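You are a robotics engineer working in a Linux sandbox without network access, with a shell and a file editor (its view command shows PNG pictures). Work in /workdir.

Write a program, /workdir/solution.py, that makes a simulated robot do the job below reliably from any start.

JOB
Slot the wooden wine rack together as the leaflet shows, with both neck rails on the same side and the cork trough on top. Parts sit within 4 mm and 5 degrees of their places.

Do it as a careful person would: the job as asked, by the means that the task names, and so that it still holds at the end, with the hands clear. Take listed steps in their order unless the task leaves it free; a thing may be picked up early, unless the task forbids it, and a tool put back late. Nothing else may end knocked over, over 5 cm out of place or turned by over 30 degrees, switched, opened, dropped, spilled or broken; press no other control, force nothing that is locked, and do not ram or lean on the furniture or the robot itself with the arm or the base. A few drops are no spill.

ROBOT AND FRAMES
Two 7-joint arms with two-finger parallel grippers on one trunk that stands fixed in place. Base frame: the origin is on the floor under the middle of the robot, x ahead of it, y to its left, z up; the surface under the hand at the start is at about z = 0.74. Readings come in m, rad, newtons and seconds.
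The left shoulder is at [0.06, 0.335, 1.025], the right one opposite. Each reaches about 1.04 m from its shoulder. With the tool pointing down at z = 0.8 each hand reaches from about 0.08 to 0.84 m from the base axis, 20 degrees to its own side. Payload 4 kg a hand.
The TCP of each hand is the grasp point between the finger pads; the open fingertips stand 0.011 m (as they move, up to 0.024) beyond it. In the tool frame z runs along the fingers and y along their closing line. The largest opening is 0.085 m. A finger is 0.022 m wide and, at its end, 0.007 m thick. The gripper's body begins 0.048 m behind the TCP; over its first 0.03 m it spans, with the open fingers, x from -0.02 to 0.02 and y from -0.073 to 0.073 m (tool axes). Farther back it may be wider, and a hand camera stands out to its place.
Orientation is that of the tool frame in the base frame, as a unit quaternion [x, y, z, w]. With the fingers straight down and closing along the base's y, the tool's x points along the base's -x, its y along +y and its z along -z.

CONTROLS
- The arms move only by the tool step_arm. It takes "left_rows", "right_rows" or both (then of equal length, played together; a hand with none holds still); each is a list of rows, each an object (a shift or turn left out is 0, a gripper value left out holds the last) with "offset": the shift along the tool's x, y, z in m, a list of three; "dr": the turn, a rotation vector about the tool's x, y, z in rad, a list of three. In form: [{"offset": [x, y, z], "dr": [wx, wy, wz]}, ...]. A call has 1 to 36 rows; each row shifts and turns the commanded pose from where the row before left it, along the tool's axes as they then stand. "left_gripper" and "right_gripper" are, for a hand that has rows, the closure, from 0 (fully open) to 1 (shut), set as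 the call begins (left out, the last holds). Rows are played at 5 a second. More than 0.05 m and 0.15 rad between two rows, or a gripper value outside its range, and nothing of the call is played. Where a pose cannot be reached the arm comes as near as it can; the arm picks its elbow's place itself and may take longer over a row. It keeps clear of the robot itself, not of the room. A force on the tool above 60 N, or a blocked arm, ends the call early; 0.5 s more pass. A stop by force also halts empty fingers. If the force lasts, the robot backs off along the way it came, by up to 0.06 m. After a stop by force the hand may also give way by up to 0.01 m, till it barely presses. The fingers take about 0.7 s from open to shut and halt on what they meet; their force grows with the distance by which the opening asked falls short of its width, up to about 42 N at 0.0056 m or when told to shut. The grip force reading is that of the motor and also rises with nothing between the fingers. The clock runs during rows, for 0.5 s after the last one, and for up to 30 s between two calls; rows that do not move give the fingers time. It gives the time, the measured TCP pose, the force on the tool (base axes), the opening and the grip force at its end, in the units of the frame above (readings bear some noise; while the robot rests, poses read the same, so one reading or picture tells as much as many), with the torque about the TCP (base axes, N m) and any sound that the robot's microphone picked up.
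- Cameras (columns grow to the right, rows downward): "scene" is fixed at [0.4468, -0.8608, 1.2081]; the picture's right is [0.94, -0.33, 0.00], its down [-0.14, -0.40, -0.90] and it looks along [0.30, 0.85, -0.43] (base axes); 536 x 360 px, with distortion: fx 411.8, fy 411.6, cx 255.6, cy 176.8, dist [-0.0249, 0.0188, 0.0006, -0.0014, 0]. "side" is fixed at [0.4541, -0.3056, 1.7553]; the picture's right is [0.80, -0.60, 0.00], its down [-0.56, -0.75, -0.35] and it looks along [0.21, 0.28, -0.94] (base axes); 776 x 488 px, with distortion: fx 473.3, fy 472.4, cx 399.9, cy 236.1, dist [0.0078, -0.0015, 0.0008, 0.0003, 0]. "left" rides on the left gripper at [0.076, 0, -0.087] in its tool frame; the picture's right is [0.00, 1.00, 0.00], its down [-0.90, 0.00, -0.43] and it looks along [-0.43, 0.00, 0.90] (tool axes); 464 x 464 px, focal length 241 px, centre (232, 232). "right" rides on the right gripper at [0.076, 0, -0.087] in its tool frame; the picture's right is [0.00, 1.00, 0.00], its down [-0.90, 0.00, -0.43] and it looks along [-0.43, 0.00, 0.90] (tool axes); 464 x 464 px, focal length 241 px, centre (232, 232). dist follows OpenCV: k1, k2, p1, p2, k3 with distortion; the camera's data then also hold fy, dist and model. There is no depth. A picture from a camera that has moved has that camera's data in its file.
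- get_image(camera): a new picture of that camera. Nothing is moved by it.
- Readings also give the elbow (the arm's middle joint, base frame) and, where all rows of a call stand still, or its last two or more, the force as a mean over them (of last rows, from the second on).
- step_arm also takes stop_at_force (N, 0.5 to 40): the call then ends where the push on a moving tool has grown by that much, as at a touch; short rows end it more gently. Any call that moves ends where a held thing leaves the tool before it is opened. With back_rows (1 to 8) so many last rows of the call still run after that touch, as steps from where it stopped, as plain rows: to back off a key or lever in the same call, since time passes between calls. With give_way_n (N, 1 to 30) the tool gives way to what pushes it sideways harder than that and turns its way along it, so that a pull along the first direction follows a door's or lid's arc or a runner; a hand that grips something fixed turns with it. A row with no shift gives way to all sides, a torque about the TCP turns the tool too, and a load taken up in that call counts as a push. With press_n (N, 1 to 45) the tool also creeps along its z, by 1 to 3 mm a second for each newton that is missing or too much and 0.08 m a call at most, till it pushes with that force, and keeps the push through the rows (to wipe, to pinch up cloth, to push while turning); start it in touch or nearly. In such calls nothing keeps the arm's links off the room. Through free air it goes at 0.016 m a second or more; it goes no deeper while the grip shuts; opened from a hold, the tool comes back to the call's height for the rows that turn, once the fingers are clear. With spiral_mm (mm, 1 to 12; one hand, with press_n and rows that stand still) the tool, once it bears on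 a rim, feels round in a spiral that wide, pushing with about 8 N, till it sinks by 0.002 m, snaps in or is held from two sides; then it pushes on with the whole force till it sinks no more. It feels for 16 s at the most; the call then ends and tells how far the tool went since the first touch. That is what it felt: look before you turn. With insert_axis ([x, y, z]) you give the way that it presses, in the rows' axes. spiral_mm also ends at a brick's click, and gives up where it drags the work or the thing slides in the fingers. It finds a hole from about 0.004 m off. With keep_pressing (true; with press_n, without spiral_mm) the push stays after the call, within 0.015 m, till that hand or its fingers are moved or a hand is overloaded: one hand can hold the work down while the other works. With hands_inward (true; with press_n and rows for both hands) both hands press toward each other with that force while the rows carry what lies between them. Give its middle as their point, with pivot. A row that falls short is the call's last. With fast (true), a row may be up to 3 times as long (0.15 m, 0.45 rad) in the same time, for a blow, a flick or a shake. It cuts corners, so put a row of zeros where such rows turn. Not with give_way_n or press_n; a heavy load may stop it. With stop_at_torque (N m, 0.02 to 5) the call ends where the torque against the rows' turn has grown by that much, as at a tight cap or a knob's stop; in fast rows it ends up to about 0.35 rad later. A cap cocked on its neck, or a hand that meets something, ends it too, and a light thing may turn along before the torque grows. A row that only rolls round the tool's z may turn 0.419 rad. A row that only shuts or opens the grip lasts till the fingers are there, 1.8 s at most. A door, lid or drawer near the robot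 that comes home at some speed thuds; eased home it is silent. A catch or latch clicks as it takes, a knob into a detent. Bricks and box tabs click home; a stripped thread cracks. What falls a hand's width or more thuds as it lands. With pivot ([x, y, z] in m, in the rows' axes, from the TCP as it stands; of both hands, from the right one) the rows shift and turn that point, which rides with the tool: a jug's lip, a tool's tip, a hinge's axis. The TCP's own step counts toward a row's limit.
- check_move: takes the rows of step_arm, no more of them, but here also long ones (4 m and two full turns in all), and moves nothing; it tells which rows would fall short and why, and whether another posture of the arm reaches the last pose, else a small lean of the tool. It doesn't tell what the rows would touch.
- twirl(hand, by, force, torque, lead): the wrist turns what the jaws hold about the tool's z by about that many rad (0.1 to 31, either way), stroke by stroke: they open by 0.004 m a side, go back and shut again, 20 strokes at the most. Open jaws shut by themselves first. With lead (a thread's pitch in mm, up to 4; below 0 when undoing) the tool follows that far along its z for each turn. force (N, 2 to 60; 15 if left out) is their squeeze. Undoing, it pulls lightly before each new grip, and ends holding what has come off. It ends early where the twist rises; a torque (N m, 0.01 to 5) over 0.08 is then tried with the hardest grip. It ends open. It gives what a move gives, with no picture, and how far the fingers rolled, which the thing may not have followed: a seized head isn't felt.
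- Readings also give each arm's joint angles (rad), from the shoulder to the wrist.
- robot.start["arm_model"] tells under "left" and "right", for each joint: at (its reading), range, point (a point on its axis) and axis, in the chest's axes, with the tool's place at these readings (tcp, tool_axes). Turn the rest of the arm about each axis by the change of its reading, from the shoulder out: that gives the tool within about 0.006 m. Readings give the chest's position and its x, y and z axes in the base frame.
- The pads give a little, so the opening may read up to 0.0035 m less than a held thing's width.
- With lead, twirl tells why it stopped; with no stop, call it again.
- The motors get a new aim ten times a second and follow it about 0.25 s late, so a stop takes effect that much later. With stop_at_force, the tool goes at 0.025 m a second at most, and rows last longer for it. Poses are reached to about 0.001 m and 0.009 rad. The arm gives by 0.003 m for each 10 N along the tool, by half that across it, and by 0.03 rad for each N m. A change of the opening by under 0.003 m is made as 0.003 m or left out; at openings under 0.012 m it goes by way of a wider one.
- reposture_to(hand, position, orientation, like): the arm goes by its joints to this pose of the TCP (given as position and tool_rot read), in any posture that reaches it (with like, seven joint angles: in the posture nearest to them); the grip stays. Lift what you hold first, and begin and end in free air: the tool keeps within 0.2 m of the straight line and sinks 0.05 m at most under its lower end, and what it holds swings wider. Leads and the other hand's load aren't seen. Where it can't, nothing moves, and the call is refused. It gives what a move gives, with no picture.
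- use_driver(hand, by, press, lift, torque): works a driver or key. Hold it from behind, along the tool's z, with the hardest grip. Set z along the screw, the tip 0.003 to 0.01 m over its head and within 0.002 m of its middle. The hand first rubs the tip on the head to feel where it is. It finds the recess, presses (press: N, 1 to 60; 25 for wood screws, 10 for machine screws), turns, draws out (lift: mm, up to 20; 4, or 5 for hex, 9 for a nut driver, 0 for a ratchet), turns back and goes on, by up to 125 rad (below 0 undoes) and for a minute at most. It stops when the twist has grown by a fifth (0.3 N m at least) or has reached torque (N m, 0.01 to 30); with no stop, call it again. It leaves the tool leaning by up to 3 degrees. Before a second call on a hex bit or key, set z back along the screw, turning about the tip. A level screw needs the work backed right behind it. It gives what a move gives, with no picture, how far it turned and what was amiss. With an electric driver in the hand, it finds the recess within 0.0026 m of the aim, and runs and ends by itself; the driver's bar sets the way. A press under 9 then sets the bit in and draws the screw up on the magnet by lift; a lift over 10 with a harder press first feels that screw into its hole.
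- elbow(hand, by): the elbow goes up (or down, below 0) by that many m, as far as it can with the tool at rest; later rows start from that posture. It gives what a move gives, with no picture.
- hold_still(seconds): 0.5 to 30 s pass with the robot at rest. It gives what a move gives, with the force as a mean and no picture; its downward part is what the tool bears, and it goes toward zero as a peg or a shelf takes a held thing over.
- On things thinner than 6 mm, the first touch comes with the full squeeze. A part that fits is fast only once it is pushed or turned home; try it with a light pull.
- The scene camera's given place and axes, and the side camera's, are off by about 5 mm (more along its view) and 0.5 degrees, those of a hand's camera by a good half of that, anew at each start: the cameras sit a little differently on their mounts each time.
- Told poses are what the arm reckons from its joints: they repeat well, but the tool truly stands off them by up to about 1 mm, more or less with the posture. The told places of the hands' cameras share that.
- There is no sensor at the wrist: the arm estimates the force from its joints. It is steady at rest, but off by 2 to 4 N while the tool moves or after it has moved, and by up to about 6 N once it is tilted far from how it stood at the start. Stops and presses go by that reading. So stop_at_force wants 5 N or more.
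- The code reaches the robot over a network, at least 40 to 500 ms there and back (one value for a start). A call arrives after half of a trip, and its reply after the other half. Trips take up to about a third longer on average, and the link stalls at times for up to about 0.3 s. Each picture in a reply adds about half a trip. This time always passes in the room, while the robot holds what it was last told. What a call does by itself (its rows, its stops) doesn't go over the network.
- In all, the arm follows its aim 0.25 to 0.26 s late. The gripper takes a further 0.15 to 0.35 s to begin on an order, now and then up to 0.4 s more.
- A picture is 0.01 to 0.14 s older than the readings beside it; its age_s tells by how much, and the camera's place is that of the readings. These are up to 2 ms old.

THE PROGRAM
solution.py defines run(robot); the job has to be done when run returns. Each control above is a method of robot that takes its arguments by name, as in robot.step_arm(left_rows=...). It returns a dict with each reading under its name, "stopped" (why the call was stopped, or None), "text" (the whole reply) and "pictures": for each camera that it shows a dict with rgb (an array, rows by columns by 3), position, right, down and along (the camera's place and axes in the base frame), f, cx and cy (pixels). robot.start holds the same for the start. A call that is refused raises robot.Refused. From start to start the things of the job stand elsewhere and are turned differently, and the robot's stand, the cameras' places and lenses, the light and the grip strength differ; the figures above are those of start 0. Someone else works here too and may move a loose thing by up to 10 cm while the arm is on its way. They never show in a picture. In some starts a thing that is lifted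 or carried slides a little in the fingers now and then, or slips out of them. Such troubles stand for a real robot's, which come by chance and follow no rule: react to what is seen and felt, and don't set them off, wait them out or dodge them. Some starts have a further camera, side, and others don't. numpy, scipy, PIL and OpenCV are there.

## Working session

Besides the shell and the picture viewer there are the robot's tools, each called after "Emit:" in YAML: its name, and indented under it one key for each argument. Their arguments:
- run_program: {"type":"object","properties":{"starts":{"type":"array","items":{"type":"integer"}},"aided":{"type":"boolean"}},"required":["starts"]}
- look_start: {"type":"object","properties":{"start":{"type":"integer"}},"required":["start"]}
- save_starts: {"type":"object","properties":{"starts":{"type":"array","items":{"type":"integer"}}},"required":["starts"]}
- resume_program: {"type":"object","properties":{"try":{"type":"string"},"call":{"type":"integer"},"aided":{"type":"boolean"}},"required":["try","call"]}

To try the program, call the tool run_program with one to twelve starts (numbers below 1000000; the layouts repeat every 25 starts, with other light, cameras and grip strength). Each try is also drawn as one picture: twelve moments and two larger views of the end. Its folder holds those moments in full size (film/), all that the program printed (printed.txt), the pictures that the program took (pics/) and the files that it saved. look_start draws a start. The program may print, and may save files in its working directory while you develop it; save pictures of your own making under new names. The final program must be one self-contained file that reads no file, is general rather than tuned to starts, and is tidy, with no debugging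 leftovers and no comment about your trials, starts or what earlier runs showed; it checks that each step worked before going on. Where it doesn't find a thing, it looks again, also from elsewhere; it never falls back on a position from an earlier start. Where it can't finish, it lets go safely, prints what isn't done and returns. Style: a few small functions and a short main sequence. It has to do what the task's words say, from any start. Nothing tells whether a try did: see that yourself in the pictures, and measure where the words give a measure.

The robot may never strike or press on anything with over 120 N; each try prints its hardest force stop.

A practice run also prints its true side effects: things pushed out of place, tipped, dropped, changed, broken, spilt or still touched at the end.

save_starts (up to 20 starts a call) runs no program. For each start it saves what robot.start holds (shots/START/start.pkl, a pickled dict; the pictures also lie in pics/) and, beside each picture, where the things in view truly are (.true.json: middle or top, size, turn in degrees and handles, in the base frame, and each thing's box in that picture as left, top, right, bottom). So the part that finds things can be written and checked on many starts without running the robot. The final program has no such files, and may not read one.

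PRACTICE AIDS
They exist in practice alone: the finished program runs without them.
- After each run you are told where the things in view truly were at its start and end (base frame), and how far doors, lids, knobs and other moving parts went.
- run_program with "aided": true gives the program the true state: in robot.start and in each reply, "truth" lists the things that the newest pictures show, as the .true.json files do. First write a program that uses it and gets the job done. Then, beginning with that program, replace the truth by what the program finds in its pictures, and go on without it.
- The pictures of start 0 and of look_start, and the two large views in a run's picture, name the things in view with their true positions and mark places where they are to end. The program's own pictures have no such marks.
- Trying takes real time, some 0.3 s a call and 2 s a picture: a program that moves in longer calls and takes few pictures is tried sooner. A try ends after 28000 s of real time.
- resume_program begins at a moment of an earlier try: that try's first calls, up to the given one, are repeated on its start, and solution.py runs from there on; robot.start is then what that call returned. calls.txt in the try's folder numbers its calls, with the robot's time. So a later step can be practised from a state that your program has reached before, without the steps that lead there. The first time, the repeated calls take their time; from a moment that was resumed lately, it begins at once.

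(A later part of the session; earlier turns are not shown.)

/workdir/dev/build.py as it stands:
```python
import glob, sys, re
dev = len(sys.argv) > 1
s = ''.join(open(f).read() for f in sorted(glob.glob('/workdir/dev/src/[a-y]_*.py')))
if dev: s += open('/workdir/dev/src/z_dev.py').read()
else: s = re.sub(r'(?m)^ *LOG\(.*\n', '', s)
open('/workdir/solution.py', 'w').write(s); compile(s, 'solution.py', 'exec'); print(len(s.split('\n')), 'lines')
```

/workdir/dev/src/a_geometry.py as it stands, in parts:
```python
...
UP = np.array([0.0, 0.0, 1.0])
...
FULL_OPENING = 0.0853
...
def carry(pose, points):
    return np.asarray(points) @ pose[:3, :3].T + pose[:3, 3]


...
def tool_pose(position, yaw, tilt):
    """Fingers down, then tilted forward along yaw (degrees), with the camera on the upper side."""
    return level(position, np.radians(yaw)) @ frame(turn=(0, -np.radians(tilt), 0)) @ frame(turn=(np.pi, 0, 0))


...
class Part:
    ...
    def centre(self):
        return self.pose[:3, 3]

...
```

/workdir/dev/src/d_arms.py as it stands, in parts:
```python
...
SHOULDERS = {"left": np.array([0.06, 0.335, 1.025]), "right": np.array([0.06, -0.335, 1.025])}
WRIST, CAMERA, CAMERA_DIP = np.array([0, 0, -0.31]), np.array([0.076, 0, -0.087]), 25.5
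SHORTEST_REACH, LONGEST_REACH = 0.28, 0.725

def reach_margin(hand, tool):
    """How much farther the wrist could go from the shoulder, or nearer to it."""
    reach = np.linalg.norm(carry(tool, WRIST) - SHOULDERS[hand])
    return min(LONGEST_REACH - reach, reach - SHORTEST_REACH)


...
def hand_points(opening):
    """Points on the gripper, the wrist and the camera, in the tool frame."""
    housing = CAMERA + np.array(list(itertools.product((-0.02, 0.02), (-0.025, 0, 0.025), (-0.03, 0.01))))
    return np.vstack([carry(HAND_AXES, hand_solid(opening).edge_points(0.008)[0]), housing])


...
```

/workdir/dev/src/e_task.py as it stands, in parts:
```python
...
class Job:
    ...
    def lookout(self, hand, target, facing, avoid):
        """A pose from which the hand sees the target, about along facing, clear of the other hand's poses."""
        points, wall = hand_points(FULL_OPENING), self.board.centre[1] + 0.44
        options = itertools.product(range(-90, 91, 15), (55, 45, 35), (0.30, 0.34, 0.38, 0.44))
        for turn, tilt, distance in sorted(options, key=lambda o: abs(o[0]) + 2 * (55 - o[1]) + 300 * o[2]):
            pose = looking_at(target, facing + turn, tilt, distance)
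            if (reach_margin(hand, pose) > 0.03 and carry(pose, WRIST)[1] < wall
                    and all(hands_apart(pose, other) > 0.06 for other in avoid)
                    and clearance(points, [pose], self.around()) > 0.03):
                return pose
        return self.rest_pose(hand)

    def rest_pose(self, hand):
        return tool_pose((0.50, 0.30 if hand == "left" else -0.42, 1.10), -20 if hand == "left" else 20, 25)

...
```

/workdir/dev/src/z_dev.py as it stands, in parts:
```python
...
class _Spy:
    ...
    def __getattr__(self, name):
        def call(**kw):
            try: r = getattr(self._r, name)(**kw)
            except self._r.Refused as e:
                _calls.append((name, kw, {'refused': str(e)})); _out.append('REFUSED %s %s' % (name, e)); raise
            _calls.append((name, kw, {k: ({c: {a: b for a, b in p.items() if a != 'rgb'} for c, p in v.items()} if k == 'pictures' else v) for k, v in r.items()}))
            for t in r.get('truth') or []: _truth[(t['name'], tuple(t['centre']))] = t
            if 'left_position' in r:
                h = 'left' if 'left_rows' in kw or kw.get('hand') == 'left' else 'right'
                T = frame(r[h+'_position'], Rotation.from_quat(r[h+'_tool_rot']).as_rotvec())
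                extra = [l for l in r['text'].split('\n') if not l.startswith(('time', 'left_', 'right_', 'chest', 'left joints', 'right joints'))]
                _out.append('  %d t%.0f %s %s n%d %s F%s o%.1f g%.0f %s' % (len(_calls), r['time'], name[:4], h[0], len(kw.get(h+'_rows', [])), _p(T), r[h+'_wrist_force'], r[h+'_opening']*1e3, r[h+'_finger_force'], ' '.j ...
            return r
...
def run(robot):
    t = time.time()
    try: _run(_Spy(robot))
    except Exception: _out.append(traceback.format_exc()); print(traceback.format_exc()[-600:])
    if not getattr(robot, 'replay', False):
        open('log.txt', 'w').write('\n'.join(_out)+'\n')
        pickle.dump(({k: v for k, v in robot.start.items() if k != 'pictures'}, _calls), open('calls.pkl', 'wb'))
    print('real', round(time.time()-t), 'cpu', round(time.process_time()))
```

View /workdir/runs/006_start0/film.png

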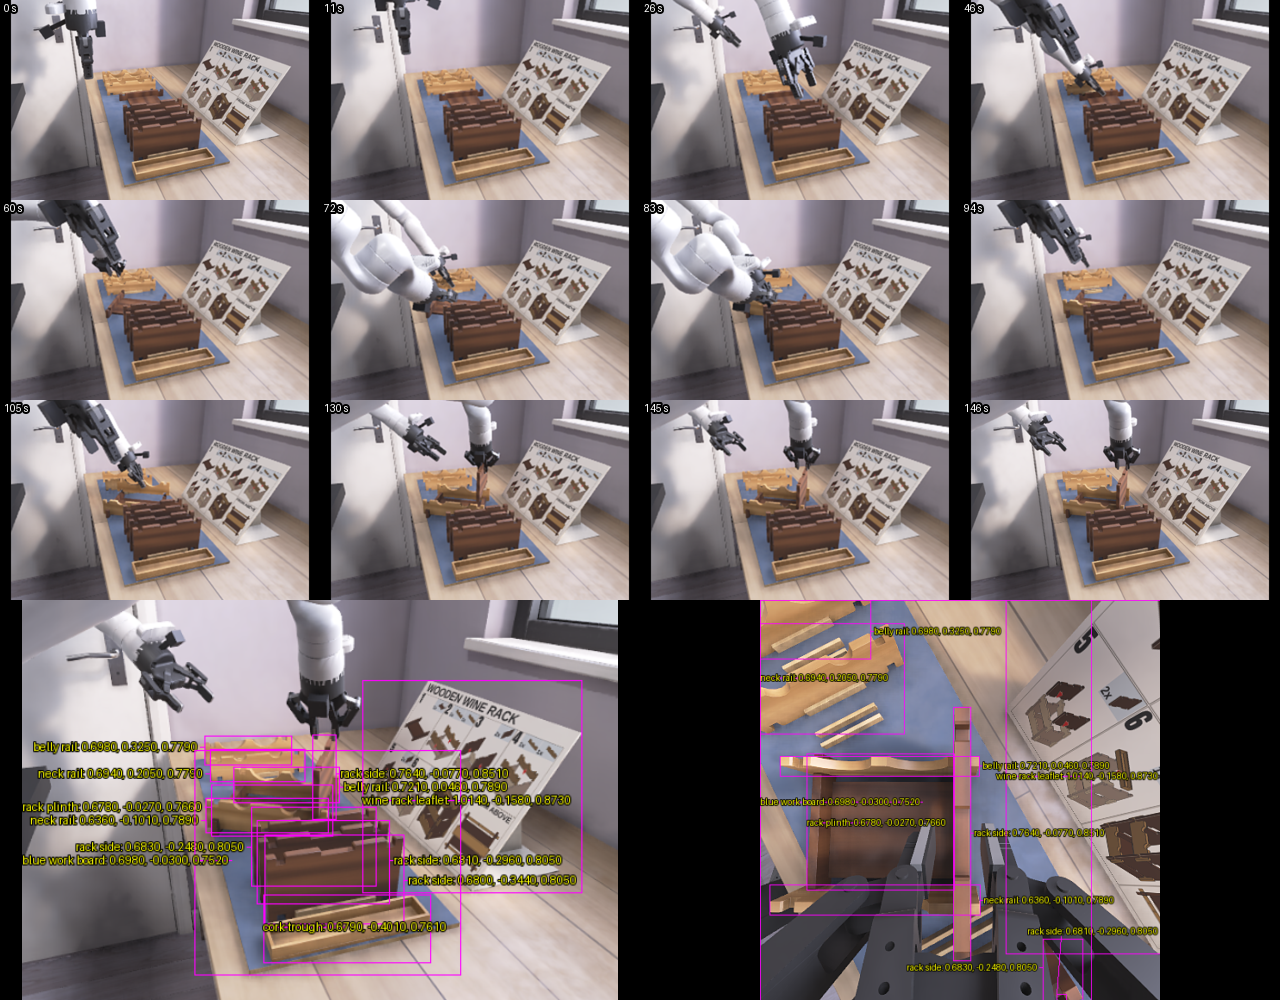

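```bash
cd /workdir/dev
python3 - <<'EOF'
s=open('src/z_dev.py').read()
s=s.replace("if not getattr(robot, 'replay', False):","if type(robot).__name__ != 'Replay':")
s=s.replace("""g%.0f %s' % (""","""g%.0f e%s %s' % (""").replace("r[h+'_finger_force'], ' '.join","r[h+'_finger_force'], np.round(r[h+'_elbow'], 2).tolist(), ' '.join")
open('src/z_dev.py','w').write(s)
s=open('src/d_arms.py').read()
s=s.replace("SHORTEST_REACH, LONGEST_REACH = 0.28, 0.725","UPPER_ARM, FOREARM = 0.421, 0.314")
s=s.replace('''    """How much farther the wrist could go from the shoulder, or nearer to it."""
    reach = np.linalg.norm(carry(tool, WRIST) - SHOULDERS[hand])
    return min(LONGEST_REACH - reach, reach - SHORTEST_REACH)
''','''    """How far the wrist is from where the arm is stretched, folded up, or its elbow behind the shoulder."""
    wrist = carry(tool, WRIST) - SHOULDERS[hand]
    reach = np.linalg.norm(wrist)
    return min(UPPER_ARM + FOREARM - 0.01 - reach, reach - 0.31, np.linalg.norm(wrist - UPPER_ARM * UP) - FOREARM - 0.02)
''')
open('src/d_arms.py','w').write(s)
s=open('src/e_task.py').read()
s=s.replace("""            if (reach_margin(hand, pose) > 0.03 and carry(pose, WRIST)[1] < wall
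""","""            if (reach_margin(hand, pose) > 0.03 and (hand == "right" or facing + turn > -35)
""").replace("points, wall = hand_points(FULL_OPENING), self.board.centre[1] + 0.44","points = hand_points(FULL_OPENING)")
s=s.replace("""tool_pose((0.50, 0.30 if hand == "left" else -0.42, 1.10), -20 if hand == "left" else 20, 25)""","""tool_pose((0.58, 0.32 if hand == "left" else -0.42, 1.10), 0, 20)""")
open('src/e_task.py','w').write(s)
EOF
python3 build.py dev
```

```text
820 lines
```

Emit:
run_program:
  starts: [0]
  aided: true

```text
start 0: the program ran to its end; ended at 140 s after 90 calls; force stops 0; side effects: rack belly0 is still touched; picture: runs/007_start0/film.png
truly, at the start (base frame, m): rack plinth middle [0.718, -0.031, 0.766], turned -92.0 degrees; neck rail middle [0.693, 0.145, 0.779], turned -2.0 degrees; belly rail middle [0.696, 0.265, 0.779], turned -2.0 degrees; rack side middle [0.684, -0.2, 0.805], turned -2.0 degrees; rack side middle [0.683, -0.248, 0.805], turned -2.0 degrees; neck rail middle [0.694, 0.205, 0.779], turned -2.0 degrees; belly rail middle [0.698, 0.325, 0.779], turned -2.0 degrees; rack side middle [0.681, -0.296, 0.805], turned -2.0 degrees; rack side middle [0.68, -0.344, 0.805], turned -2.0 degrees; cork trough middle [0.679, -0.401, 0.761], turned -2.0 degrees; door lever middle [0.339, 0.572, 1.021], turned to -0.0 degrees (shut 0.0, open 40.0); blue work board middle [0.698, -0.03, 0.752], turned -92.0 degrees
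truly, at the end (base frame, m): rack plinth middle [0.68, -0.027, 0.766], turned -30.0 degrees; neck rail middle [0.637, -0.1, 0.789], turned -30.0 degrees; belly rail middle [0.723, 0.046, 0.823], turned -31.0 degrees; rack side middle [0.684, -0.2, 0.805], turned -2.0 degrees; rack side middle [0.683, -0.248, 0.805], turned -2.0 degrees; neck rail middle [0.695, 0.205, 0.779], turned -2.0 degrees; belly rail middle [0.698, 0.325, 0.779], turned -2.0 degrees; rack side middle [0.681, -0.296, 0.805], turned -2.0 degrees; rack side middle [0.68, -0.344, 0.805], turned -2.0 degrees; cork trough middle [0.679, -0.401, 0.761], turned -2.0 degrees; blue work board middle [0.698, -0.03, 0.752], turned -92.0 degrees; wine rack leaflet middle [1.014, -0.158, 0.873], turned -90.0 degrees
truly, parts that move: door lever turns from 0 (shut) to 40 (open) degrees: -0 at the start, -0 to -0 on the way, -0 at the end
Not done: the belly rail doesn't go in
real 260 cpu 6
```

```bash
cd /workdir; cat runs/007_start0/log.txt | cut -c1-260 | head -150
```

```text
  1 t5 step l n23 [492.4 229.7 1079.9|0.1 0.2 -180.0] F[2.5, 0.8, 0.9] o85.3 g0 e[0.19, 0.29, 1.42] 
  2 t10 step r n23 [474.9 -264.1 1079.9|-0.1 0.1 180.0] F[-2.3, -0.1, 1.6] o85.3 g0 e[0.18, -0.36, 1.43] 
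  3 t12 step l n5 [600.0 149.7 1100.2|-0.2 -25.1 -179.9] F[1.0, 1.6, 0.5] o85.3 g0 e[0.18, 0.27, 1.42] 
  5 t15 step l n10 [659.7 140.3 950.1|-59.9 -45.1 179.9] F[-0.8, 2.6, 1.4] o85.3 g0 e[0.32, 0.48, 1.32] 
  7 t19 step l n14 [659.4 220.2 950.2|34.8 -15.2 -179.8] F[0.5, 1.5, 0.7] o85.3 g0 e[0.3, 0.2, 1.35] 
  9 t22 step l n9 [559.6 240.1 979.9|-10.3 -45.0 -179.9] F[2.2, 2.8, -0.4] o85.3 g0 e[0.14, 0.32, 1.44] 
  11 t24 step r n5 [600.0 -299.6 1100.3|-0.1 -24.8 -179.8] F[-0.3, 1.8, 2.3] o85.3 g0 e[0.17, -0.37, 1.43] 
  13 t26 step r n7 [660.6 -359.7 980.1|-45.0 -25.3 -179.8] F[0.5, -0.2, 0.3] o85.3 g0 e[0.28, -0.33, 1.38] 
  15 t30 step r n15 [660.3 -259.6 979.7|59.8 -45.0 180.0] F[1.2, -0.3, 3.8] o85.3 g0 e[0.28, -0.61, 1.24] 
  17 t33 step r n8 [600.5 -219.6 980.8|10.5 -45.2 179.6] F[2.6, 1.2, 2.7] o85.3 g0 e[0.17, -0.3, 1.43] 
#18 survey plinth [718.3 -30.5 765.5|-1.5 0.1 -0.0] 0.94(3843) neck rail [692.7 145.5 779.2|-1.5 0.0 -0.0] 0.90(1417) belly rail [696.0 265.7 779.2|-1.5 -0.1 -0.1] 0.86(1245) side [683.4 -200.0 805.0|-1.5 0.1 0.0] 0.92(1324) side [682.3 -248.1 804.7|-1.5 0.0 -
  19 t37 step r n7 [579.7 -420.2 1100.2|-0.1 -20.0 -179.9] F[0.8, 1.7, 1.9] o85.3 g0 e[0.17, -0.37, 1.43] 
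  20 t40 step l n11 [715.7 70.3 856.4|-1.6 -39.9 -179.9] F[0.7, 2.9, 0.2] o27.5 g0 e[0.29, 0.11, 1.3] 
#21 confirm plinth [718.0 -30.3 765.9|-1.5 -0.0 -0.1] 0.96(255)
  22 t42 step l n3 [715.6 69.7 821.8|-1.6 -39.9 -179.9] F[1.6, 2.3, 0.2] o27.5 g0 e[0.3, 0.1, 1.28] 
  23 t44 step l n9 [716.2 69.5 786.5|-1.6 -39.9 -179.9] F[1.5, 0.9, 1.3] o27.5 g0 e[0.31, 0.09, 1.26] 
  24 t46 step l n1 [716.1 69.7 786.3|-1.6 -39.9 180.0] F[1.0, 1.3, 1.3] o12.0 g43 e[0.31, 0.09, 1.26] 
  25 t54 step l n36 [594.7 26.5 790.0|54.4 -40.0 179.8] F[2.9, 3.1, -3.3] o12.0 g42 e[0.19, -0.06, 1.13] 
  26 t55 step l n4 [589.4 18.4 789.9|60.2 -39.8 179.8] F[3.7, 0.6, -4.1] o12.0 g42 e[0.2, -0.06, 1.11] 
  27 t57 step l n3 [589.9 17.9 786.7|60.3 -39.8 179.6] F[2.7, 0.9, -2.5] o12.0 g42 e[0.2, -0.06, 1.11] 
  28 t58 step l n1 [590.2 17.8 786.5|60.2 -40.0 179.9] F[2.9, 0.6, -0.5] o28.3 g0 e[0.2, -0.06, 1.11] 
  29 t60 step l n4 [590.1 17.8 906.9|60.1 -39.9 -180.0] F[2.3, 1.3, -0.8] o28.3 g0 e[0.2, -0.04, 1.18] 
#30 confirm plinth [678.9 -27.1 766.3|60.0 0.1 0.1] 0.98(376)
  31 t64 step r n15 [550.9 -248.4 916.4|60.2 -55.3 179.9] F[3.4, -0.5, 2.2] o85.3 g0 e[0.24, -0.55, 1.33] 
  32 t66 step l n11 [687.4 145.9 871.1|-1.3 -30.1 -179.9] F[1.3, 2.3, 0.5] o28.3 g0 e[0.29, 0.17, 1.34] 
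#33 confirm neck rail [692.9 145.3 779.5|-1.6 0.0 -0.0] 0.84(160)
  34 t68 step l n3 [687.7 145.6 836.1|-1.6 -29.8 -179.9] F[1.7, 2.5, 0.1] o28.3 g0 e[0.31, 0.17, 1.32] 
  35 t70 step l n8 [687.7 144.9 801.5|-1.6 -29.8 -179.9] F[0.5, 1.1, 2.1] o28.3 g0 e[0.33, 0.17, 1.31] 
  36 t72 step l n1 [687.8 145.2 801.8|-1.6 -29.9 -179.9] F[0.6, 1.6, 2.2] o12.0 g42 e[0.33, 0.17, 1.31] 
  37 t75 step l n12 [631.3 -98.4 857.5|-29.7 -29.9 179.8] F[1.0, 2.1, -0.9] o12.0 g41 e[0.28, 0.11, 1.31] 
#39 measure neck rail [635.7 -101.2 835.4|-29.8 -0.0 0.3] 0.93(112)/0.95(291) plinth [679.5 -27.1 765.9|59.9 0.1 -0.4] 0.89(319)/0.89(356) held=[0.1, -0.4, 0.2, 9.7, -1.1, 1.6]
  40 t77 step l n5 [632.1 -97.7 839.0|-30.0 -30.4 179.4] F[1.6, 1.9, 0.4] o12.0 g42 e[0.29, 0.11, 1.3] 
#42 measure neck rail [636.5 -101.4 816.8|-30.3 -0.6 -0.6] 0.94(113)/0.95(287) plinth [679.9 -27.1 765.6|59.8 0.2 -0.4] 0.89(273)/0.90(325) held=[0.2, -0.5, -0.1, -10.2, -1.7, -0.1]
#42 above off=[0.2, -1.3, 27.9, -6.9, -3.8, -1.7]
  43 t82 step l n16 [632.2 -97.2 812.0|-30.2 -30.0 -179.9] F[1.3, 3.4, 3.8] o12.0 g42 e[0.3, 0.1, 1.29] 
#45 measure neck rail [636.7 -100.1 789.8|-30.3 0.1 0.2] 0.88(112)/0.94(244) plinth [679.9 -26.9 766.3|59.7 0.1 0.0] 0.80(246)/0.90(263) held=[-0.1, 0.5, 0.0, 3.5, 5.6, -0.2]
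#45 down off=[-0.3, -0.1, 0.3, 5.0, 1.7, 0.8]
  46 t84 step l n1 [631.9 -97.0 810.5|-30.1 -30.3 180.0] F[1.1, 3.1, 2.5] o27.9 g0 e[0.3, 0.1, 1.29] 
  47 t86 step l n4 [632.2 -96.9 870.9|-30.1 -30.3 180.0] F[0.7, 2.0, 0.6] o27.9 g0 e[0.28, 0.12, 1.32] 
#49 seated neck rail [636.4 -99.9 789.3|-30.2 0.1 0.4] 0.92(156)/0.92(324) plinth [679.4 -26.8 765.8|59.7 0.1 -0.3] 0.86(356)/0.89(269) off=[-0.1, 0.1, 0.4, 8.0, 6.5, 1.8]
  50 t88 step r n6 [550.8 -248.3 1099.8|60.1 -55.1 -179.9] F[2.2, 3.4, 0.9] o85.3 g0 e[0.14, -0.44, 1.42] 
  51 t91 step r n10 [580.4 -420.6 1100.4|0.0 -20.2 179.8] F[-1.6, 1.2, 2.0] o85.3 g0 e[0.17, -0.37, 1.43] 
  52 t94 step l n12 [690.1 266.2 869.3|-1.5 -30.1 179.8] F[1.3, 1.0, 0.7] o27.9 g0 e[0.31, 0.27, 1.36] 
#53 confirm belly rail [696.1 265.6 778.9|-1.7 0.1 0.1] 0.92(184)
  54 t96 step l n3 [690.7 265.7 833.7|-1.5 -30.1 179.8] F[2.0, 2.6, 2.2] o27.9 g0 e[0.33, 0.27, 1.34] 
  55 t98 step l n8 [690.6 266.2 798.9|-1.8 -30.1 -179.6] F[1.8, 2.2, 1.0] o27.9 g0 e[0.35, 0.27, 1.32] 
  56 t99 step l n1 [690.7 265.8 799.3|-1.9 -30.2 -179.7] F[2.1, 1.6, 1.1] o12.0 g42 e[0.35, 0.27, 1.32] 
  57 t102 step l n13 [717.3 49.7 854.6|-30.4 -30.5 179.9] F[1.4, 3.4, -0.2] o12.0 g42 e[0.35, 0.22, 1.31] 
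#59 measure belly rail [721.1 47.2 836.5|-30.6 0.6 -0.2] 0.88(128)/0.00(0) plinth [679.0 -27.1 765.8|59.7 -0.0 -0.3] 0.88(262)/0.95(152) held=[-1.0, -0.0, 2.2, 0.0, 15.9, -4.3]
  60 t105 step l n6 [717.3 49.2 834.2|-30.0 -31.2 180.0] F[3.0, 3.7, 0.2] o12.0 g42 e[0.36, 0.22, 1.3] 
#62 measure belly rail [720.9 46.3 817.6|-30.2 0.4 -0.2] 0.88(128)/0.00(0) plinth [678.9 -27.3 766.2|59.7 -0.0 -0.3] 0.81(286)/0.95(152) held=[-0.2, -0.6, 1.4, 0.1, 8.8, 0.5]
#62 above off=[-0.5, -0.3, 28.3, -3.4, 11.1, 1.9]
  63 t110 step l n16 [718.1 49.1 808.9|-30.2 -31.7 -179.7] F[-1.3, 3.1, 7.5] o12.0 g42 e[0.37, 0.22, 1.29] 
#65 measure belly rail [721.8 46.2 793.3|-30.2 1.8 0.1] 0.88(128)/0.00(0) plinth [679.7 -27.7 765.8|59.5 -0.0 -0.2] 0.90(220)/0.93(118) held=[-0.0, 0.1, 1.0, -0.2, 32.3, 0.0]
#65 down off=[-1.1, 0.1, 4.5, 0.6, 34.4, 4.2]
  66 t112 step l n5 [717.8 48.7 843.9|-30.3 -31.9 -179.7] F[0.6, 1.8, -0.6] o12.0 g42 e[0.35, 0.22, 1.31] 
  67 t114 step l n6 [718.2 48.7 831.2|-30.6 -33.7 -179.9] F[2.0, 2.2, 0.3] o12.0 g42 e[0.36, 0.23, 1.3] 
#69 measure belly rail [722.5 45.7 815.2|-30.6 -0.4 -0.1] 0.87(128)/0.00(0) plinth [679.6 -27.6 766.0|59.6 -0.0 -0.3] 0.93(280)/0.93(152) held=[0.0, 0.3, -0.5, 0.4, -2.0, 0.9]
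#69 above off=[0.3, 0.0, 26.2, -2.1, -2.3, -5.0]
  70 t118 step l n16 [718.1 49.1 808.7|-30.7 -33.5 -179.9] F[-0.8, 3.3, 6.4] o12.0 g42 e[0.37, 0.23, 1.29] 
#72 measure belly rail [722.6 45.8 792.6|-30.5 1.3 -0.0] 0.92(123)/0.00(0) plinth [680.2 -27.9 765.9|59.4 -0.1 -0.2] 0.90(245)/0.94(154) held=[0.4, -0.1, -0.1, -0.5, 24.6, 3.3]
#72 down off=[-0.8, 0.1, 3.6, -1.5, 27.1, 0.9]
  73 t121 step l n5 [717.3 48.6 842.8|-30.6 -33.7 -179.8] F[0.2, 2.3, -1.6] o12.0 g41 e[0.35, 0.23, 1.31] 
  74 t123 step l n6 [718.1 48.9 831.3|-30.8 -35.0 -179.5] F[1.8, 1.5, 1.6] o12.0 g41 e[0.36, 0.23, 1.3] 
#76 measure belly rail [722.9 45.5 815.5|-30.6 -0.1 0.3] 0.91(124)/0.00(0) plinth [679.6 -27.7 766.0|59.6 -0.0 -0.3] 0.90(281)/0.92(152) held=[-0.1, -0.0, 0.1, 0.2, 1.6, -2.1]
#76 above off=[0.5, 0.1, 26.4, 4.0, 2.0, -2.1]
  77 t127 step l n16 [717.8 49.2 808.2|-30.8 -34.9 -179.6] F[-0.7, 2.6, 8.4] o12.0 g42 e[0.37, 0.23, 1.29] 
#79 measure belly rail [723.0 45.6 791.8|-30.5 1.2 0.3] 0.94(126)/0.00(0) plinth [679.8 -27.5 765.7|59.4 0.0 -0.3] 0.88(227)/0.91(142) held=[0.5, 0.0, -0.6, 0.9, 22.3, 0.4]
#79 down off=[0.1, -0.0, 3.1, 5.2, 27.2, 1.0]
  80 t130 step l n5 [717.6 49.5 843.2|-30.8 -35.0 -179.5] F[2.7, 2.5, -2.1] o12.0 g42 e[0.35, 0.24, 1.31] 
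  81 t132 step l n6 [717.0 49.8 831.6|-30.5 -36.4 179.9] F[1.6, 2.0, 0.5] o12.0 g42 e[0.36, 0.24, 1.3] 
#83 measure belly rail [723.0 45.5 815.0|-30.6 -0.4 -0.2] 0.94(125)/0.00(0) plinth [679.8 -27.7 765.7|59.4 0.1 -0.2] 0.93(254)/0.92(118) held=[0.5, -0.1, -0.4, -0.7, -2.0, 0.0]
#83 above off=[0.2, -0.1, 26.4, -2.7, -3.1, -0.5]
  84 t136 step l n16 [717.7 49.8 807.8|-30.7 -36.4 -179.9] F[1.4, 1.9, 7.7] o12.0 g42 e[0.37, 0.24, 1.29] 
#86 measure belly rail [723.0 46.0 791.7|-30.6 1.3 -0.1] 0.97(125)/0.00(0) plinth [680.0 -27.7 765.6|59.4 0.0 -0.2] 0.89(226)/0.92(118) held=[-0.8, 0.1, 0.6, 0.2, 28.2, 1.1]
#86 down off=[-0.4, 0.3, 3.2, -0.3, 26.5, 0.6]
  87 t139 step l n5 [716.6 50.1 842.6|-30.5 -36.4 179.9] F[0.6, 4.1, -1.3] o12.0 g42 e[0.36, 0.25, 1.31] 
```

```bash
cd /workdir; cat dev/src/a_geometry.py dev/src/b_vision.py
```

```text
"""Slots the wooden wine rack together.

The parts are found by fitting their edges to the hand cameras' pictures. The plinth is set
askew between the other parts, so that its rails point to the left arm and its sides to the
right one. Each part is then picked up, measured together with the rack from both hands,
lowered into its notches and checked.
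"""
import itertools

import cv2
import numpy as np
from scipy.spatial import cKDTree
from scipy.spatial.transform import Rotation

HANDS = ("left", "right")
OTHER = {"left": "right", "right": "left"}
UP = np.array([0.0, 0.0, 1.0])
TABLE_Z, BOARD_Z = 0.740, 0.749
FULL_OPENING = 0.0853
THICK, SLOT, SLOT_DEPTH, CHAMFER = 0.012, 0.0132, 0.012, 0.002
RAIL_AT, SIDE_AT, TROUGH_DEPTH = 0.085, 0.100, 0.008


# ------------------------------------------------------------------ frames

def frame(position=(0, 0, 0), turn=(0, 0, 0)):
    pose = np.eye(4)
    pose[:3, :3] = Rotation.from_rotvec(turn).as_matrix()
    pose[:3, 3] = position
    return pose


def inverse(pose):
    result = np.eye(4)
    result[:3, :3] = pose[:3, :3].T
    result[:3, 3] = -pose[:3, :3].T @ pose[:3, 3]
    return result


def carry(pose, points):
    return np.asarray(points) @ pose[:3, :3].T + pose[:3, 3]


def step_between(a, b):
    """Shift and turn from pose a to pose b, in a's axes."""
    step = inverse(a) @ b
    return np.r_[step[:3, 3], Rotation.from_matrix(step[:3, :3]).as_rotvec()]


def gap(a, b):
    step = step_between(a, b)
    return np.linalg.norm(step[:3]), np.linalg.norm(step[3:])


def between(a, b, share):
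    step = step_between(a, b) * share
    return a @ frame(step[:3], step[3:])


def shifted(pose, shift):
    return frame(shift) @ pose


def raised(pose, height):
    return shifted(pose, height * UP)


def heading(pose):
    return np.arctan2(pose[1, 0], pose[0, 0])


def level(position, yaw):
    return frame(position, yaw * UP)


def tool_pose(position, yaw, tilt):
    """Fingers down, then tilted forward along yaw (degrees), with the camera on the upper side."""
    return level(position, np.radians(yaw)) @ frame(turn=(0, -np.radians(tilt), 0)) @ frame(turn=(np.pi, 0, 0))


HALF_TURN = level((0, 0, 0), np.pi)


# ------------------------------------------------------------------ shapes

class Solid:
    """A union of prisms: outlines in the x-z plane, each drawn out from y0 to y1."""

    def __init__(self, prisms):
        self.prisms = [(np.array(outline, float), y0, y1) for outline, y0, y1 in prisms]
        corners = np.array([(x, y, z) for outline, *ys in self.prisms for x, z in outline for y in ys])
        self.low, self.high = corners.min(0), corners.max(0)
        self.boxes = [(np.insert(outline.min(0), 1, y0), np.insert(outline.max(0), 1, y1))
                      for outline, y0, y1 in self.prisms]

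    def blocks(self, points, eye):
        """Which of the lines from the points to the eye pass through the solid."""
        rays = eye - points
        rays[np.abs(rays) < 1e-9] = 1e-9
        hidden = np.zeros(len(points), bool)
        for (outline, _, _), (low, high) in zip(self.prisms, self.boxes):
            ends = np.sort([(low - points) / rays, (high - points) / rays], axis=0)
            enter, leave = np.maximum(ends[0].max(1) - 1e-6, 0), np.minimum(ends[1].min(1) + 1e-6, 1)
            near = np.flatnonzero((enter < leave) & ~hidden)
            if len(near):
                run = crossings(outline, points[near][:, ::2], rays[near][:, ::2])
                ahead = run > enter[near, None]
                hidden[near] = (ahead.sum(1) % 2 == 1) | (ahead & (run < leave[near, None])).any(1)
        return hidden

    def holds(self, points):
        inside = np.zeros(len(points), bool)
        for outline, y0, y1 in self.prisms:
            near = np.flatnonzero((points[:, 1] > y0) & (points[:, 1] < y1))
            run = crossings(outline, points[near][:, ::2], np.tile([0.37, 0.93], (len(near), 1)))
            inside[near] |= (run > 0).sum(1) % 2 == 1
        return inside

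    def distance(self, points):
        """From each point to the nearest prism's box; below 0 inside it."""
        beyond = np.array([np.maximum(low - points, points - high) for low, high in self.boxes])
        return (np.linalg.norm(np.maximum(beyond, 0), axis=-1) + np.minimum(beyond.max(-1), 0)).min(0)

    def edge_points(self, spacing):
        """Points along the prisms' edges, with the edges' directions."""
        points, tangents = [], []
        for outline, y0, y1 in self.prisms:
            for before, a, b in zip(np.roll(outline, 1, 0), outline, np.roll(outline, -1, 0)):
                lines = [((a[0], y, a[1]), (b[0], y, b[1])) for y in (y0, y1)]
                if (a - before) @ (b - a) < 0.85 * np.linalg.norm(a - before) * np.linalg.norm(b - a):
                    lines.append(((a[0], y0, a[1]), (a[0], y1, a[1])))
                for start, end in np.array(lines):
                    length = np.linalg.norm(end - start)
                    count = max(1, round(length / spacing))
                    points.append(start + np.outer((np.arange(count) + 0.5) / count, end - start))
                    tangents.append(np.tile((end - start) / length, (count, 1)))
        return np.vstack(points), np.vstack(tangents)


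def crossings(outline, starts, rays):
    """How far along each ray it crosses each side of the outline (-1 where it doesn't)."""
    offset = outline[None] - starts[:, None]
    beside = offset[..., 0] * rays[:, None, 1] - offset[..., 1] * rays[:, None, 0]
    ahead = (offset * rays[:, None]).sum(2) / (rays ** 2).sum(1)[:, None]
    beside_next, ahead_next = np.roll(beside, -1, 1), np.roll(ahead, -1, 1)
    crossed = (beside > 0) != (beside_next > 0)
    share = beside / np.where(crossed, beside - beside_next, 1)
    return np.where(crossed, ahead + share * (ahead_next - ahead), -1)


class Shape(Solid):
    """A kind of part, with the edges that a camera can see on it."""

    def __init__(self, prisms):
        super().__init__(prisms)
        points, tangents = self.edge_points(0.003)
        across = np.cross(tangents, (0.3, 0.5, 0.8))
        across /= np.linalg.norm(across, axis=1)[:, None]
        angles = np.linspace(0, 2 * np.pi, 24, endpoint=False)
        ring = np.cos(angles)[:, None, None] * across + np.sin(angles)[:, None, None] * np.cross(tangents, across)
        filled = self.holds((points + 0.0004 * ring).reshape(-1, 3)).reshape(24, -1)
        outward = -(ring * filled[..., None]).sum(0)
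        real = (np.abs(filled.mean(0) - 0.5) > 0.1) & (filled.mean(0) < 0.9)
        self.points, self.tangents = points[real], tangents[real]
        self.outward = outward[real] / np.linalg.norm(outward[real], axis=1)[:, None]


def notch(x, width=SLOT, depth=SLOT_DEPTH):
    half = [(width / 2 + CHAMFER, 0), (width / 2, CHAMFER), (width / 2, depth)]
    return [(x - a, d) for a, d in half] + [(x + a, d) for a, d in half[::-1]]


def scallop(x, width, depth):
    radius = (width ** 2 / 4 + depth ** 2) / (2 * depth)
    angles = np.linspace(-1, 1, 11) * np.arcsin(width / 2 / radius)
    return [(x + radius * np.sin(a), radius * np.cos(a) - radius + depth) for a in angles]


def plank(length, height, top=(), bottom=(), middle=0.0):
    """An outline with cuts, given as (x, depth) from left to right, in its top and bottom."""
    ends = [(-length / 2, 0)], [(length / 2, 0)]
    return ([(x, middle + height / 2 - d) for x, d in [*ends[0], *top, *ends[1]]]
            + [(x, middle - height / 2 + d) for x, d in [*ends[0], *bottom, *ends[1]][::-1]])


def slotted(length, height, slots_at, cuts):
    left, right = notch(-slots_at), notch(slots_at)
    return Shape([(plank(length, height, left + cuts + right, left + right), -THICK / 2, THICK / 2)])


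BAR = plank(0.210, 0.034, notch(-RAIL_AT) + notch(RAIL_AT))
TRAY = plank(0.236, 0.024, [(-0.113, 0), (-0.113, 0.017), (0.113, 0.017), (0.113, 0)])
SHAPES = {
    "plinth": Shape([(BAR, -0.106, -0.094), (BAR, 0.094, 0.106),
                     (plank(0.140, 0.009, middle=-0.0125), -0.094, 0.094)]),
    "neck rail": slotted(0.240, 0.060, SIDE_AT, scallop(-0.046, 0.0325, 0.013) + scallop(0.046, 0.0325, 0.013)),
    "belly rail": slotted(0.240, 0.060, SIDE_AT, scallop(-0.046, 0.0725, 0.024) + scallop(0.046, 0.0725, 0.024)),
    "side": slotted(0.210, 0.112, RAIL_AT, notch(0, 0.0512, TROUGH_DEPTH)),
    "trough": Shape([(plank(0.236, 0.024), -0.025, -0.020), (plank(0.236, 0.024), 0.020, 0.025),
                     (TRAY, -0.020, 0.020)]),
    "board": Shape([(plank(0.320, BOARD_Z - TABLE_Z), -0.400, 0.400)]),
    "rail holder": Shape([(plank(0.100, 0.012), -0.015, -0.007), (plank(0.100, 0.012), 0.007, 0.015)]),
    "side holder": Shape([(plank(0.130, 0.016), -0.015, -0.007), (plank(0.130, 0.016), 0.007, 0.015)]),
}
HAND_AXES = level((0, 0, 0), np.pi / 2)


def hand_solid(opening, margin=0.0):
    """The gripper and the wrist, in HAND_AXES of the tool frame (x along the closing line)."""
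    pad, m = opening / 2, margin
    joint = pad + 0.0075
    knuckle = -0.0775 + np.sqrt(0.0575 ** 2 - (joint - 0.0132) ** 2)
    tip, crank = knuckle + 0.0445, -0.063 - 0.28 * opening
    finger = [(pad - m, knuckle), (pad - m, tip + m), (pad + 0.007 + m, tip + m),
              (pad + 0.013 + m, knuckle + 0.012 + m), (pad + 0.013 + m, knuckle)]
    linkage = [(pad - m, knuckle + 0.006 + m), (joint + 0.024 + m, knuckle + m),
               (0.066 + m, crank + m), (0.066 + m, crank - 0.012), (0.03, -0.095), (0.007 - m, -0.078)]
    prisms = [([(side * x, z) for x, z in outline], -width - m, width + m)
              for outline, width in ((finger, 0.011), (linkage, 0.0195)) for side in (-1, 1)]
    prisms.append((plank(0.060 + 2 * m, 0.030, middle=-0.063 + m), -0.020 - m, 0.020 + m))
    prisms.append((plank(0.075 + 2 * m, 0.080, middle=-0.115 + m), -0.0375 - m, 0.0375 + m))
    prisms.append((plank(0.090, 0.220, middle=-0.245), -0.045, 0.045))
    return Solid(prisms)


class Part:
    def __init__(self, kind, pose):
        self.kind, self.shape, self.pose = kind, SHAPES[kind], pose

    @property
    def centre(self):
        return self.pose[:3, 3]

    @property
    def points(self):
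        return carry(self.pose, self.shape.points)


# ------------------------------------------------------------------ fitting edges in pictures

class Unknown:
    """A pose that a fit may change, with how far it is likely to be off (m and rad, in its axes)."""

    def __init__(self, pose, spread):
        self.pose, self.prior, self.spread = pose, pose, np.array(spread, float)


def spread(shift, turn):
    return [shift] * 3 + [turn] * 3


class View:
    """A hand camera's picture, with the camera's pose and the hands that may be in the way."""

    def __init__(self, picture, mount, hands):
        self.told = frame(picture["position"])
        self.told[:3, :3] = Rotation.from_matrix(
            np.column_stack([picture[axis] for axis in ("right", "down", "along")])).as_matrix()
        self.image = np.log(picture["rgb"].astype(np.float32) + 40)
        self.focal, self.centre = picture["f"], np.array([picture["cx"], picture["cy"]]) - 0.5
        self.mount, self.hands = mount, hands
        self.wobble = Unknown(np.eye(4), spread(0.0006, 0.0015))

    @property
    def pose(self):
        return self.told @ self.mount.pose @ self.wobble.pose

    def project(self, points):
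        local = carry(inverse(self.pose), points)
        return self.centre + self.focal * local[..., :2] / np.maximum(local[..., 2:], 0.01)

    def sees(self, points, parts=()):
        pixels = self.project(points)
        seen = ((pixels > 4) & (pixels < np.array(self.image.shape[1::-1]) - 5)).all(1)
        for solid, pose in self.hands + [(part.shape, part.pose) for part in parts]:
            index, to_local = np.flatnonzero(seen), inverse(pose)
            seen[index] = ~solid.blocks(carry(to_local, points[index]), carry(to_local, self.pose[:3, 3]))
        return seen

    def edges_of(self, part, parts):
        """The part's visible edge points (in its own frame), their pixels and their normals."""
        shape = part.shape
        seen = self.sees(carry(part.pose, shape.points + 0.0003 * shape.outward), parts)
        points, tangents = shape.points[seen], shape.tangents[seen]
        pixels = self.project(carry(part.pose, points))
        along = self.project(carry(part.pose, points + 0.003 * tangents)) - pixels
        length = np.linalg.norm(along, axis=1) + 1e-9
        normals = along[:, ::-1] * (-1, 1) / length[:, None]
        keep = length > 0.7
        return points[keep], pixels[keep], normals[keep]

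    def steps_near(self, pixels, normals, reach):
        """The three strongest colour steps along each normal: their offsets and strengths."""
        offsets = np.arange(-reach - 1.5, reach + 1.6, 0.5)
        line = pixels[:, None] + offsets[None, :, None] * normals[:, None]
        colours = sum(cv2.remap(self.image, (line + side * normals[:, None, ::-1] * (-1, 1)).astype(np.float32),
                                None, cv2.INTER_LINEAR, borderMode=cv2.BORDER_REPLICATE) for side in (-1.2, 0, 1.2))
        slope = np.linalg.norm(colours[:, 3:] + colours[:, 2:-1] - colours[:, 1:-2] - colours[:, :-3], axis=2) / 6
        before, here, after = slope[:, :-2], slope[:, 1:-1], slope[:, 2:]
        peaks = np.where((here > before) & (here >= after), here, 0)
        places = offsets[2:-3] + 0.25 + 0.25 * (before - after) / np.minimum(before - 2 * here + after, -1e-6)
        best = np.argsort(-peaks, axis=1)[:, :3]
        return np.take_along_axis(places, best, 1), np.take_along_axis(peaks, best, 1)


def crowded(pixels, normals):
    """Edge points that have a second edge running so close by that the two blur into one."""
    a, b = cKDTree(pixels).query_pairs(4.0, output_type="ndarray").T
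    apart = np.abs(((pixels[a] - pixels[b]) * normals[a]).sum(1))
    close = (apart > 0.6) & (apart < 2.2) & (np.abs((normals[a] * normals[b]).sum(1)) > 0.93)
    return np.isin(np.arange(len(pixels)), np.r_[a[close], b[close]])


def match_edges(view, part, parts, reach):
    points, pixels, normals = view.edges_of(part, parts)
    if len(points) < 5:
        return None
    offsets, strengths = view.steps_near(pixels, normals, reach)
    trust = np.clip((strengths - 0.02) / 0.10, 0, 1) * (strengths / (strengths[:, :1] + 1e-6)) ** 0.5
    trust *= np.where(crowded(pixels, normals), 0.15, 1)[:, None]
    return points, normals, (pixels * normals).sum(1)[:, None] + offsets, trust


def edge_equations(view, part, body, match, scale):
    """Weighted residuals and their slopes by the body's pose and by the camera's."""
    points, normals, found, trust = match
    to_camera = inverse(view.pose)
    local = carry(to_camera @ part.pose, points)
    ray = local[:, :2] / local[:, 2:]
    misses = found - ((view.centre + view.focal * ray) * normals).sum(1)[:, None]
    weights = trust / (1 + (misses / scale) ** 2) ** 2
    chosen = np.arange(len(points)), weights.argmax(1)
    slope = view.focal / local[:, 2:] * np.c_[normals, -(ray * normals).sum(1)]
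    in_body = slope @ (to_camera @ body.pose)[:3, :3]
    by_body = np.c_[in_body, np.cross(carry(inverse(body.pose) @ part.pose, points), in_body)]
    return misses[chosen], weights[chosen], by_body, -np.c_[slope, np.cross(local, slope)]


def fit(views, groups, others=(), reaches=(6, 4, 2.5), cameras=()):
    """Moves each group of parts, as one body, till its edges lie on those of the pictures.

    groups holds pairs of a list of parts and the spread of its pose. others only hide things.
    cameras are those of the views' wobbles and mounts that are to be fitted along."""
    bodies = [Unknown(parts[0].pose, group_spread) for parts, group_spread in groups]
    members = [(part, body, inverse(body.pose) @ part.pose) for (parts, _), body in zip(groups, bodies) for part in parts]
    everything = list({*others, *(part for part, _, _ in members)})
    unknowns = bodies + list(cameras)
    columns = {unknown: 6 * i + np.arange(6) for i, unknown in enumerate(unknowns)}
    for reach in reaches:
        matches = [(view, part, body, match_edges(view, part, everything, reach)) for view in views for part, body, _ in members]
        for scale in reach * np.array([0.7, 0.5, 0.4, 0.3]):
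            stiffness = np.concatenate([unknown.spread for unknown in unknowns]) ** -2.0
            normal = np.diag(stiffness)
            pull = -stiffness * np.concatenate([step_between(u.prior, u.pose) for u in unknowns])
            for view, part, body, match in matches:
                if match:
                    misses, weights, by_body, by_camera = edge_equations(view, part, body, match, scale)
                    moved = [u for u in (body, view.wobble, view.mount) if u in columns]
                    slopes = np.hstack([by_body, by_camera, by_camera][:len(moved)])
                    index = np.concatenate([columns[u] for u in moved])
                    normal[np.ix_(index, index)] += slopes.T @ (weights[:, None] * slopes)
                    pull[index] += slopes.T @ (weights * misses)
            for unknown, step in zip(unknowns, np.linalg.solve(normal, pull).reshape(-1, 6)):
                unknown.pose = unknown.pose @ frame(step[:3], step[3:])
            for part, body, place in members:
                part.pose = body.pose @ place


def agreement(views, part, others=()):
    """The share of the part's visible edges that the pictures show, and how many points that rests on."""
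    hits = []
    for view in views:
        _, pixels, normals = view.edges_of(part, list({part, *others}))
        if len(pixels):
            offsets, strengths = view.steps_near(pixels, normals, 2.5)
            hits += list(((np.abs(offsets) < 1.0) & (strengths > np.maximum(0.05, 0.4 * strengths[:, :1]))).any(1))
    return (np.mean(hits) if hits else 0.0), len(hits)
```

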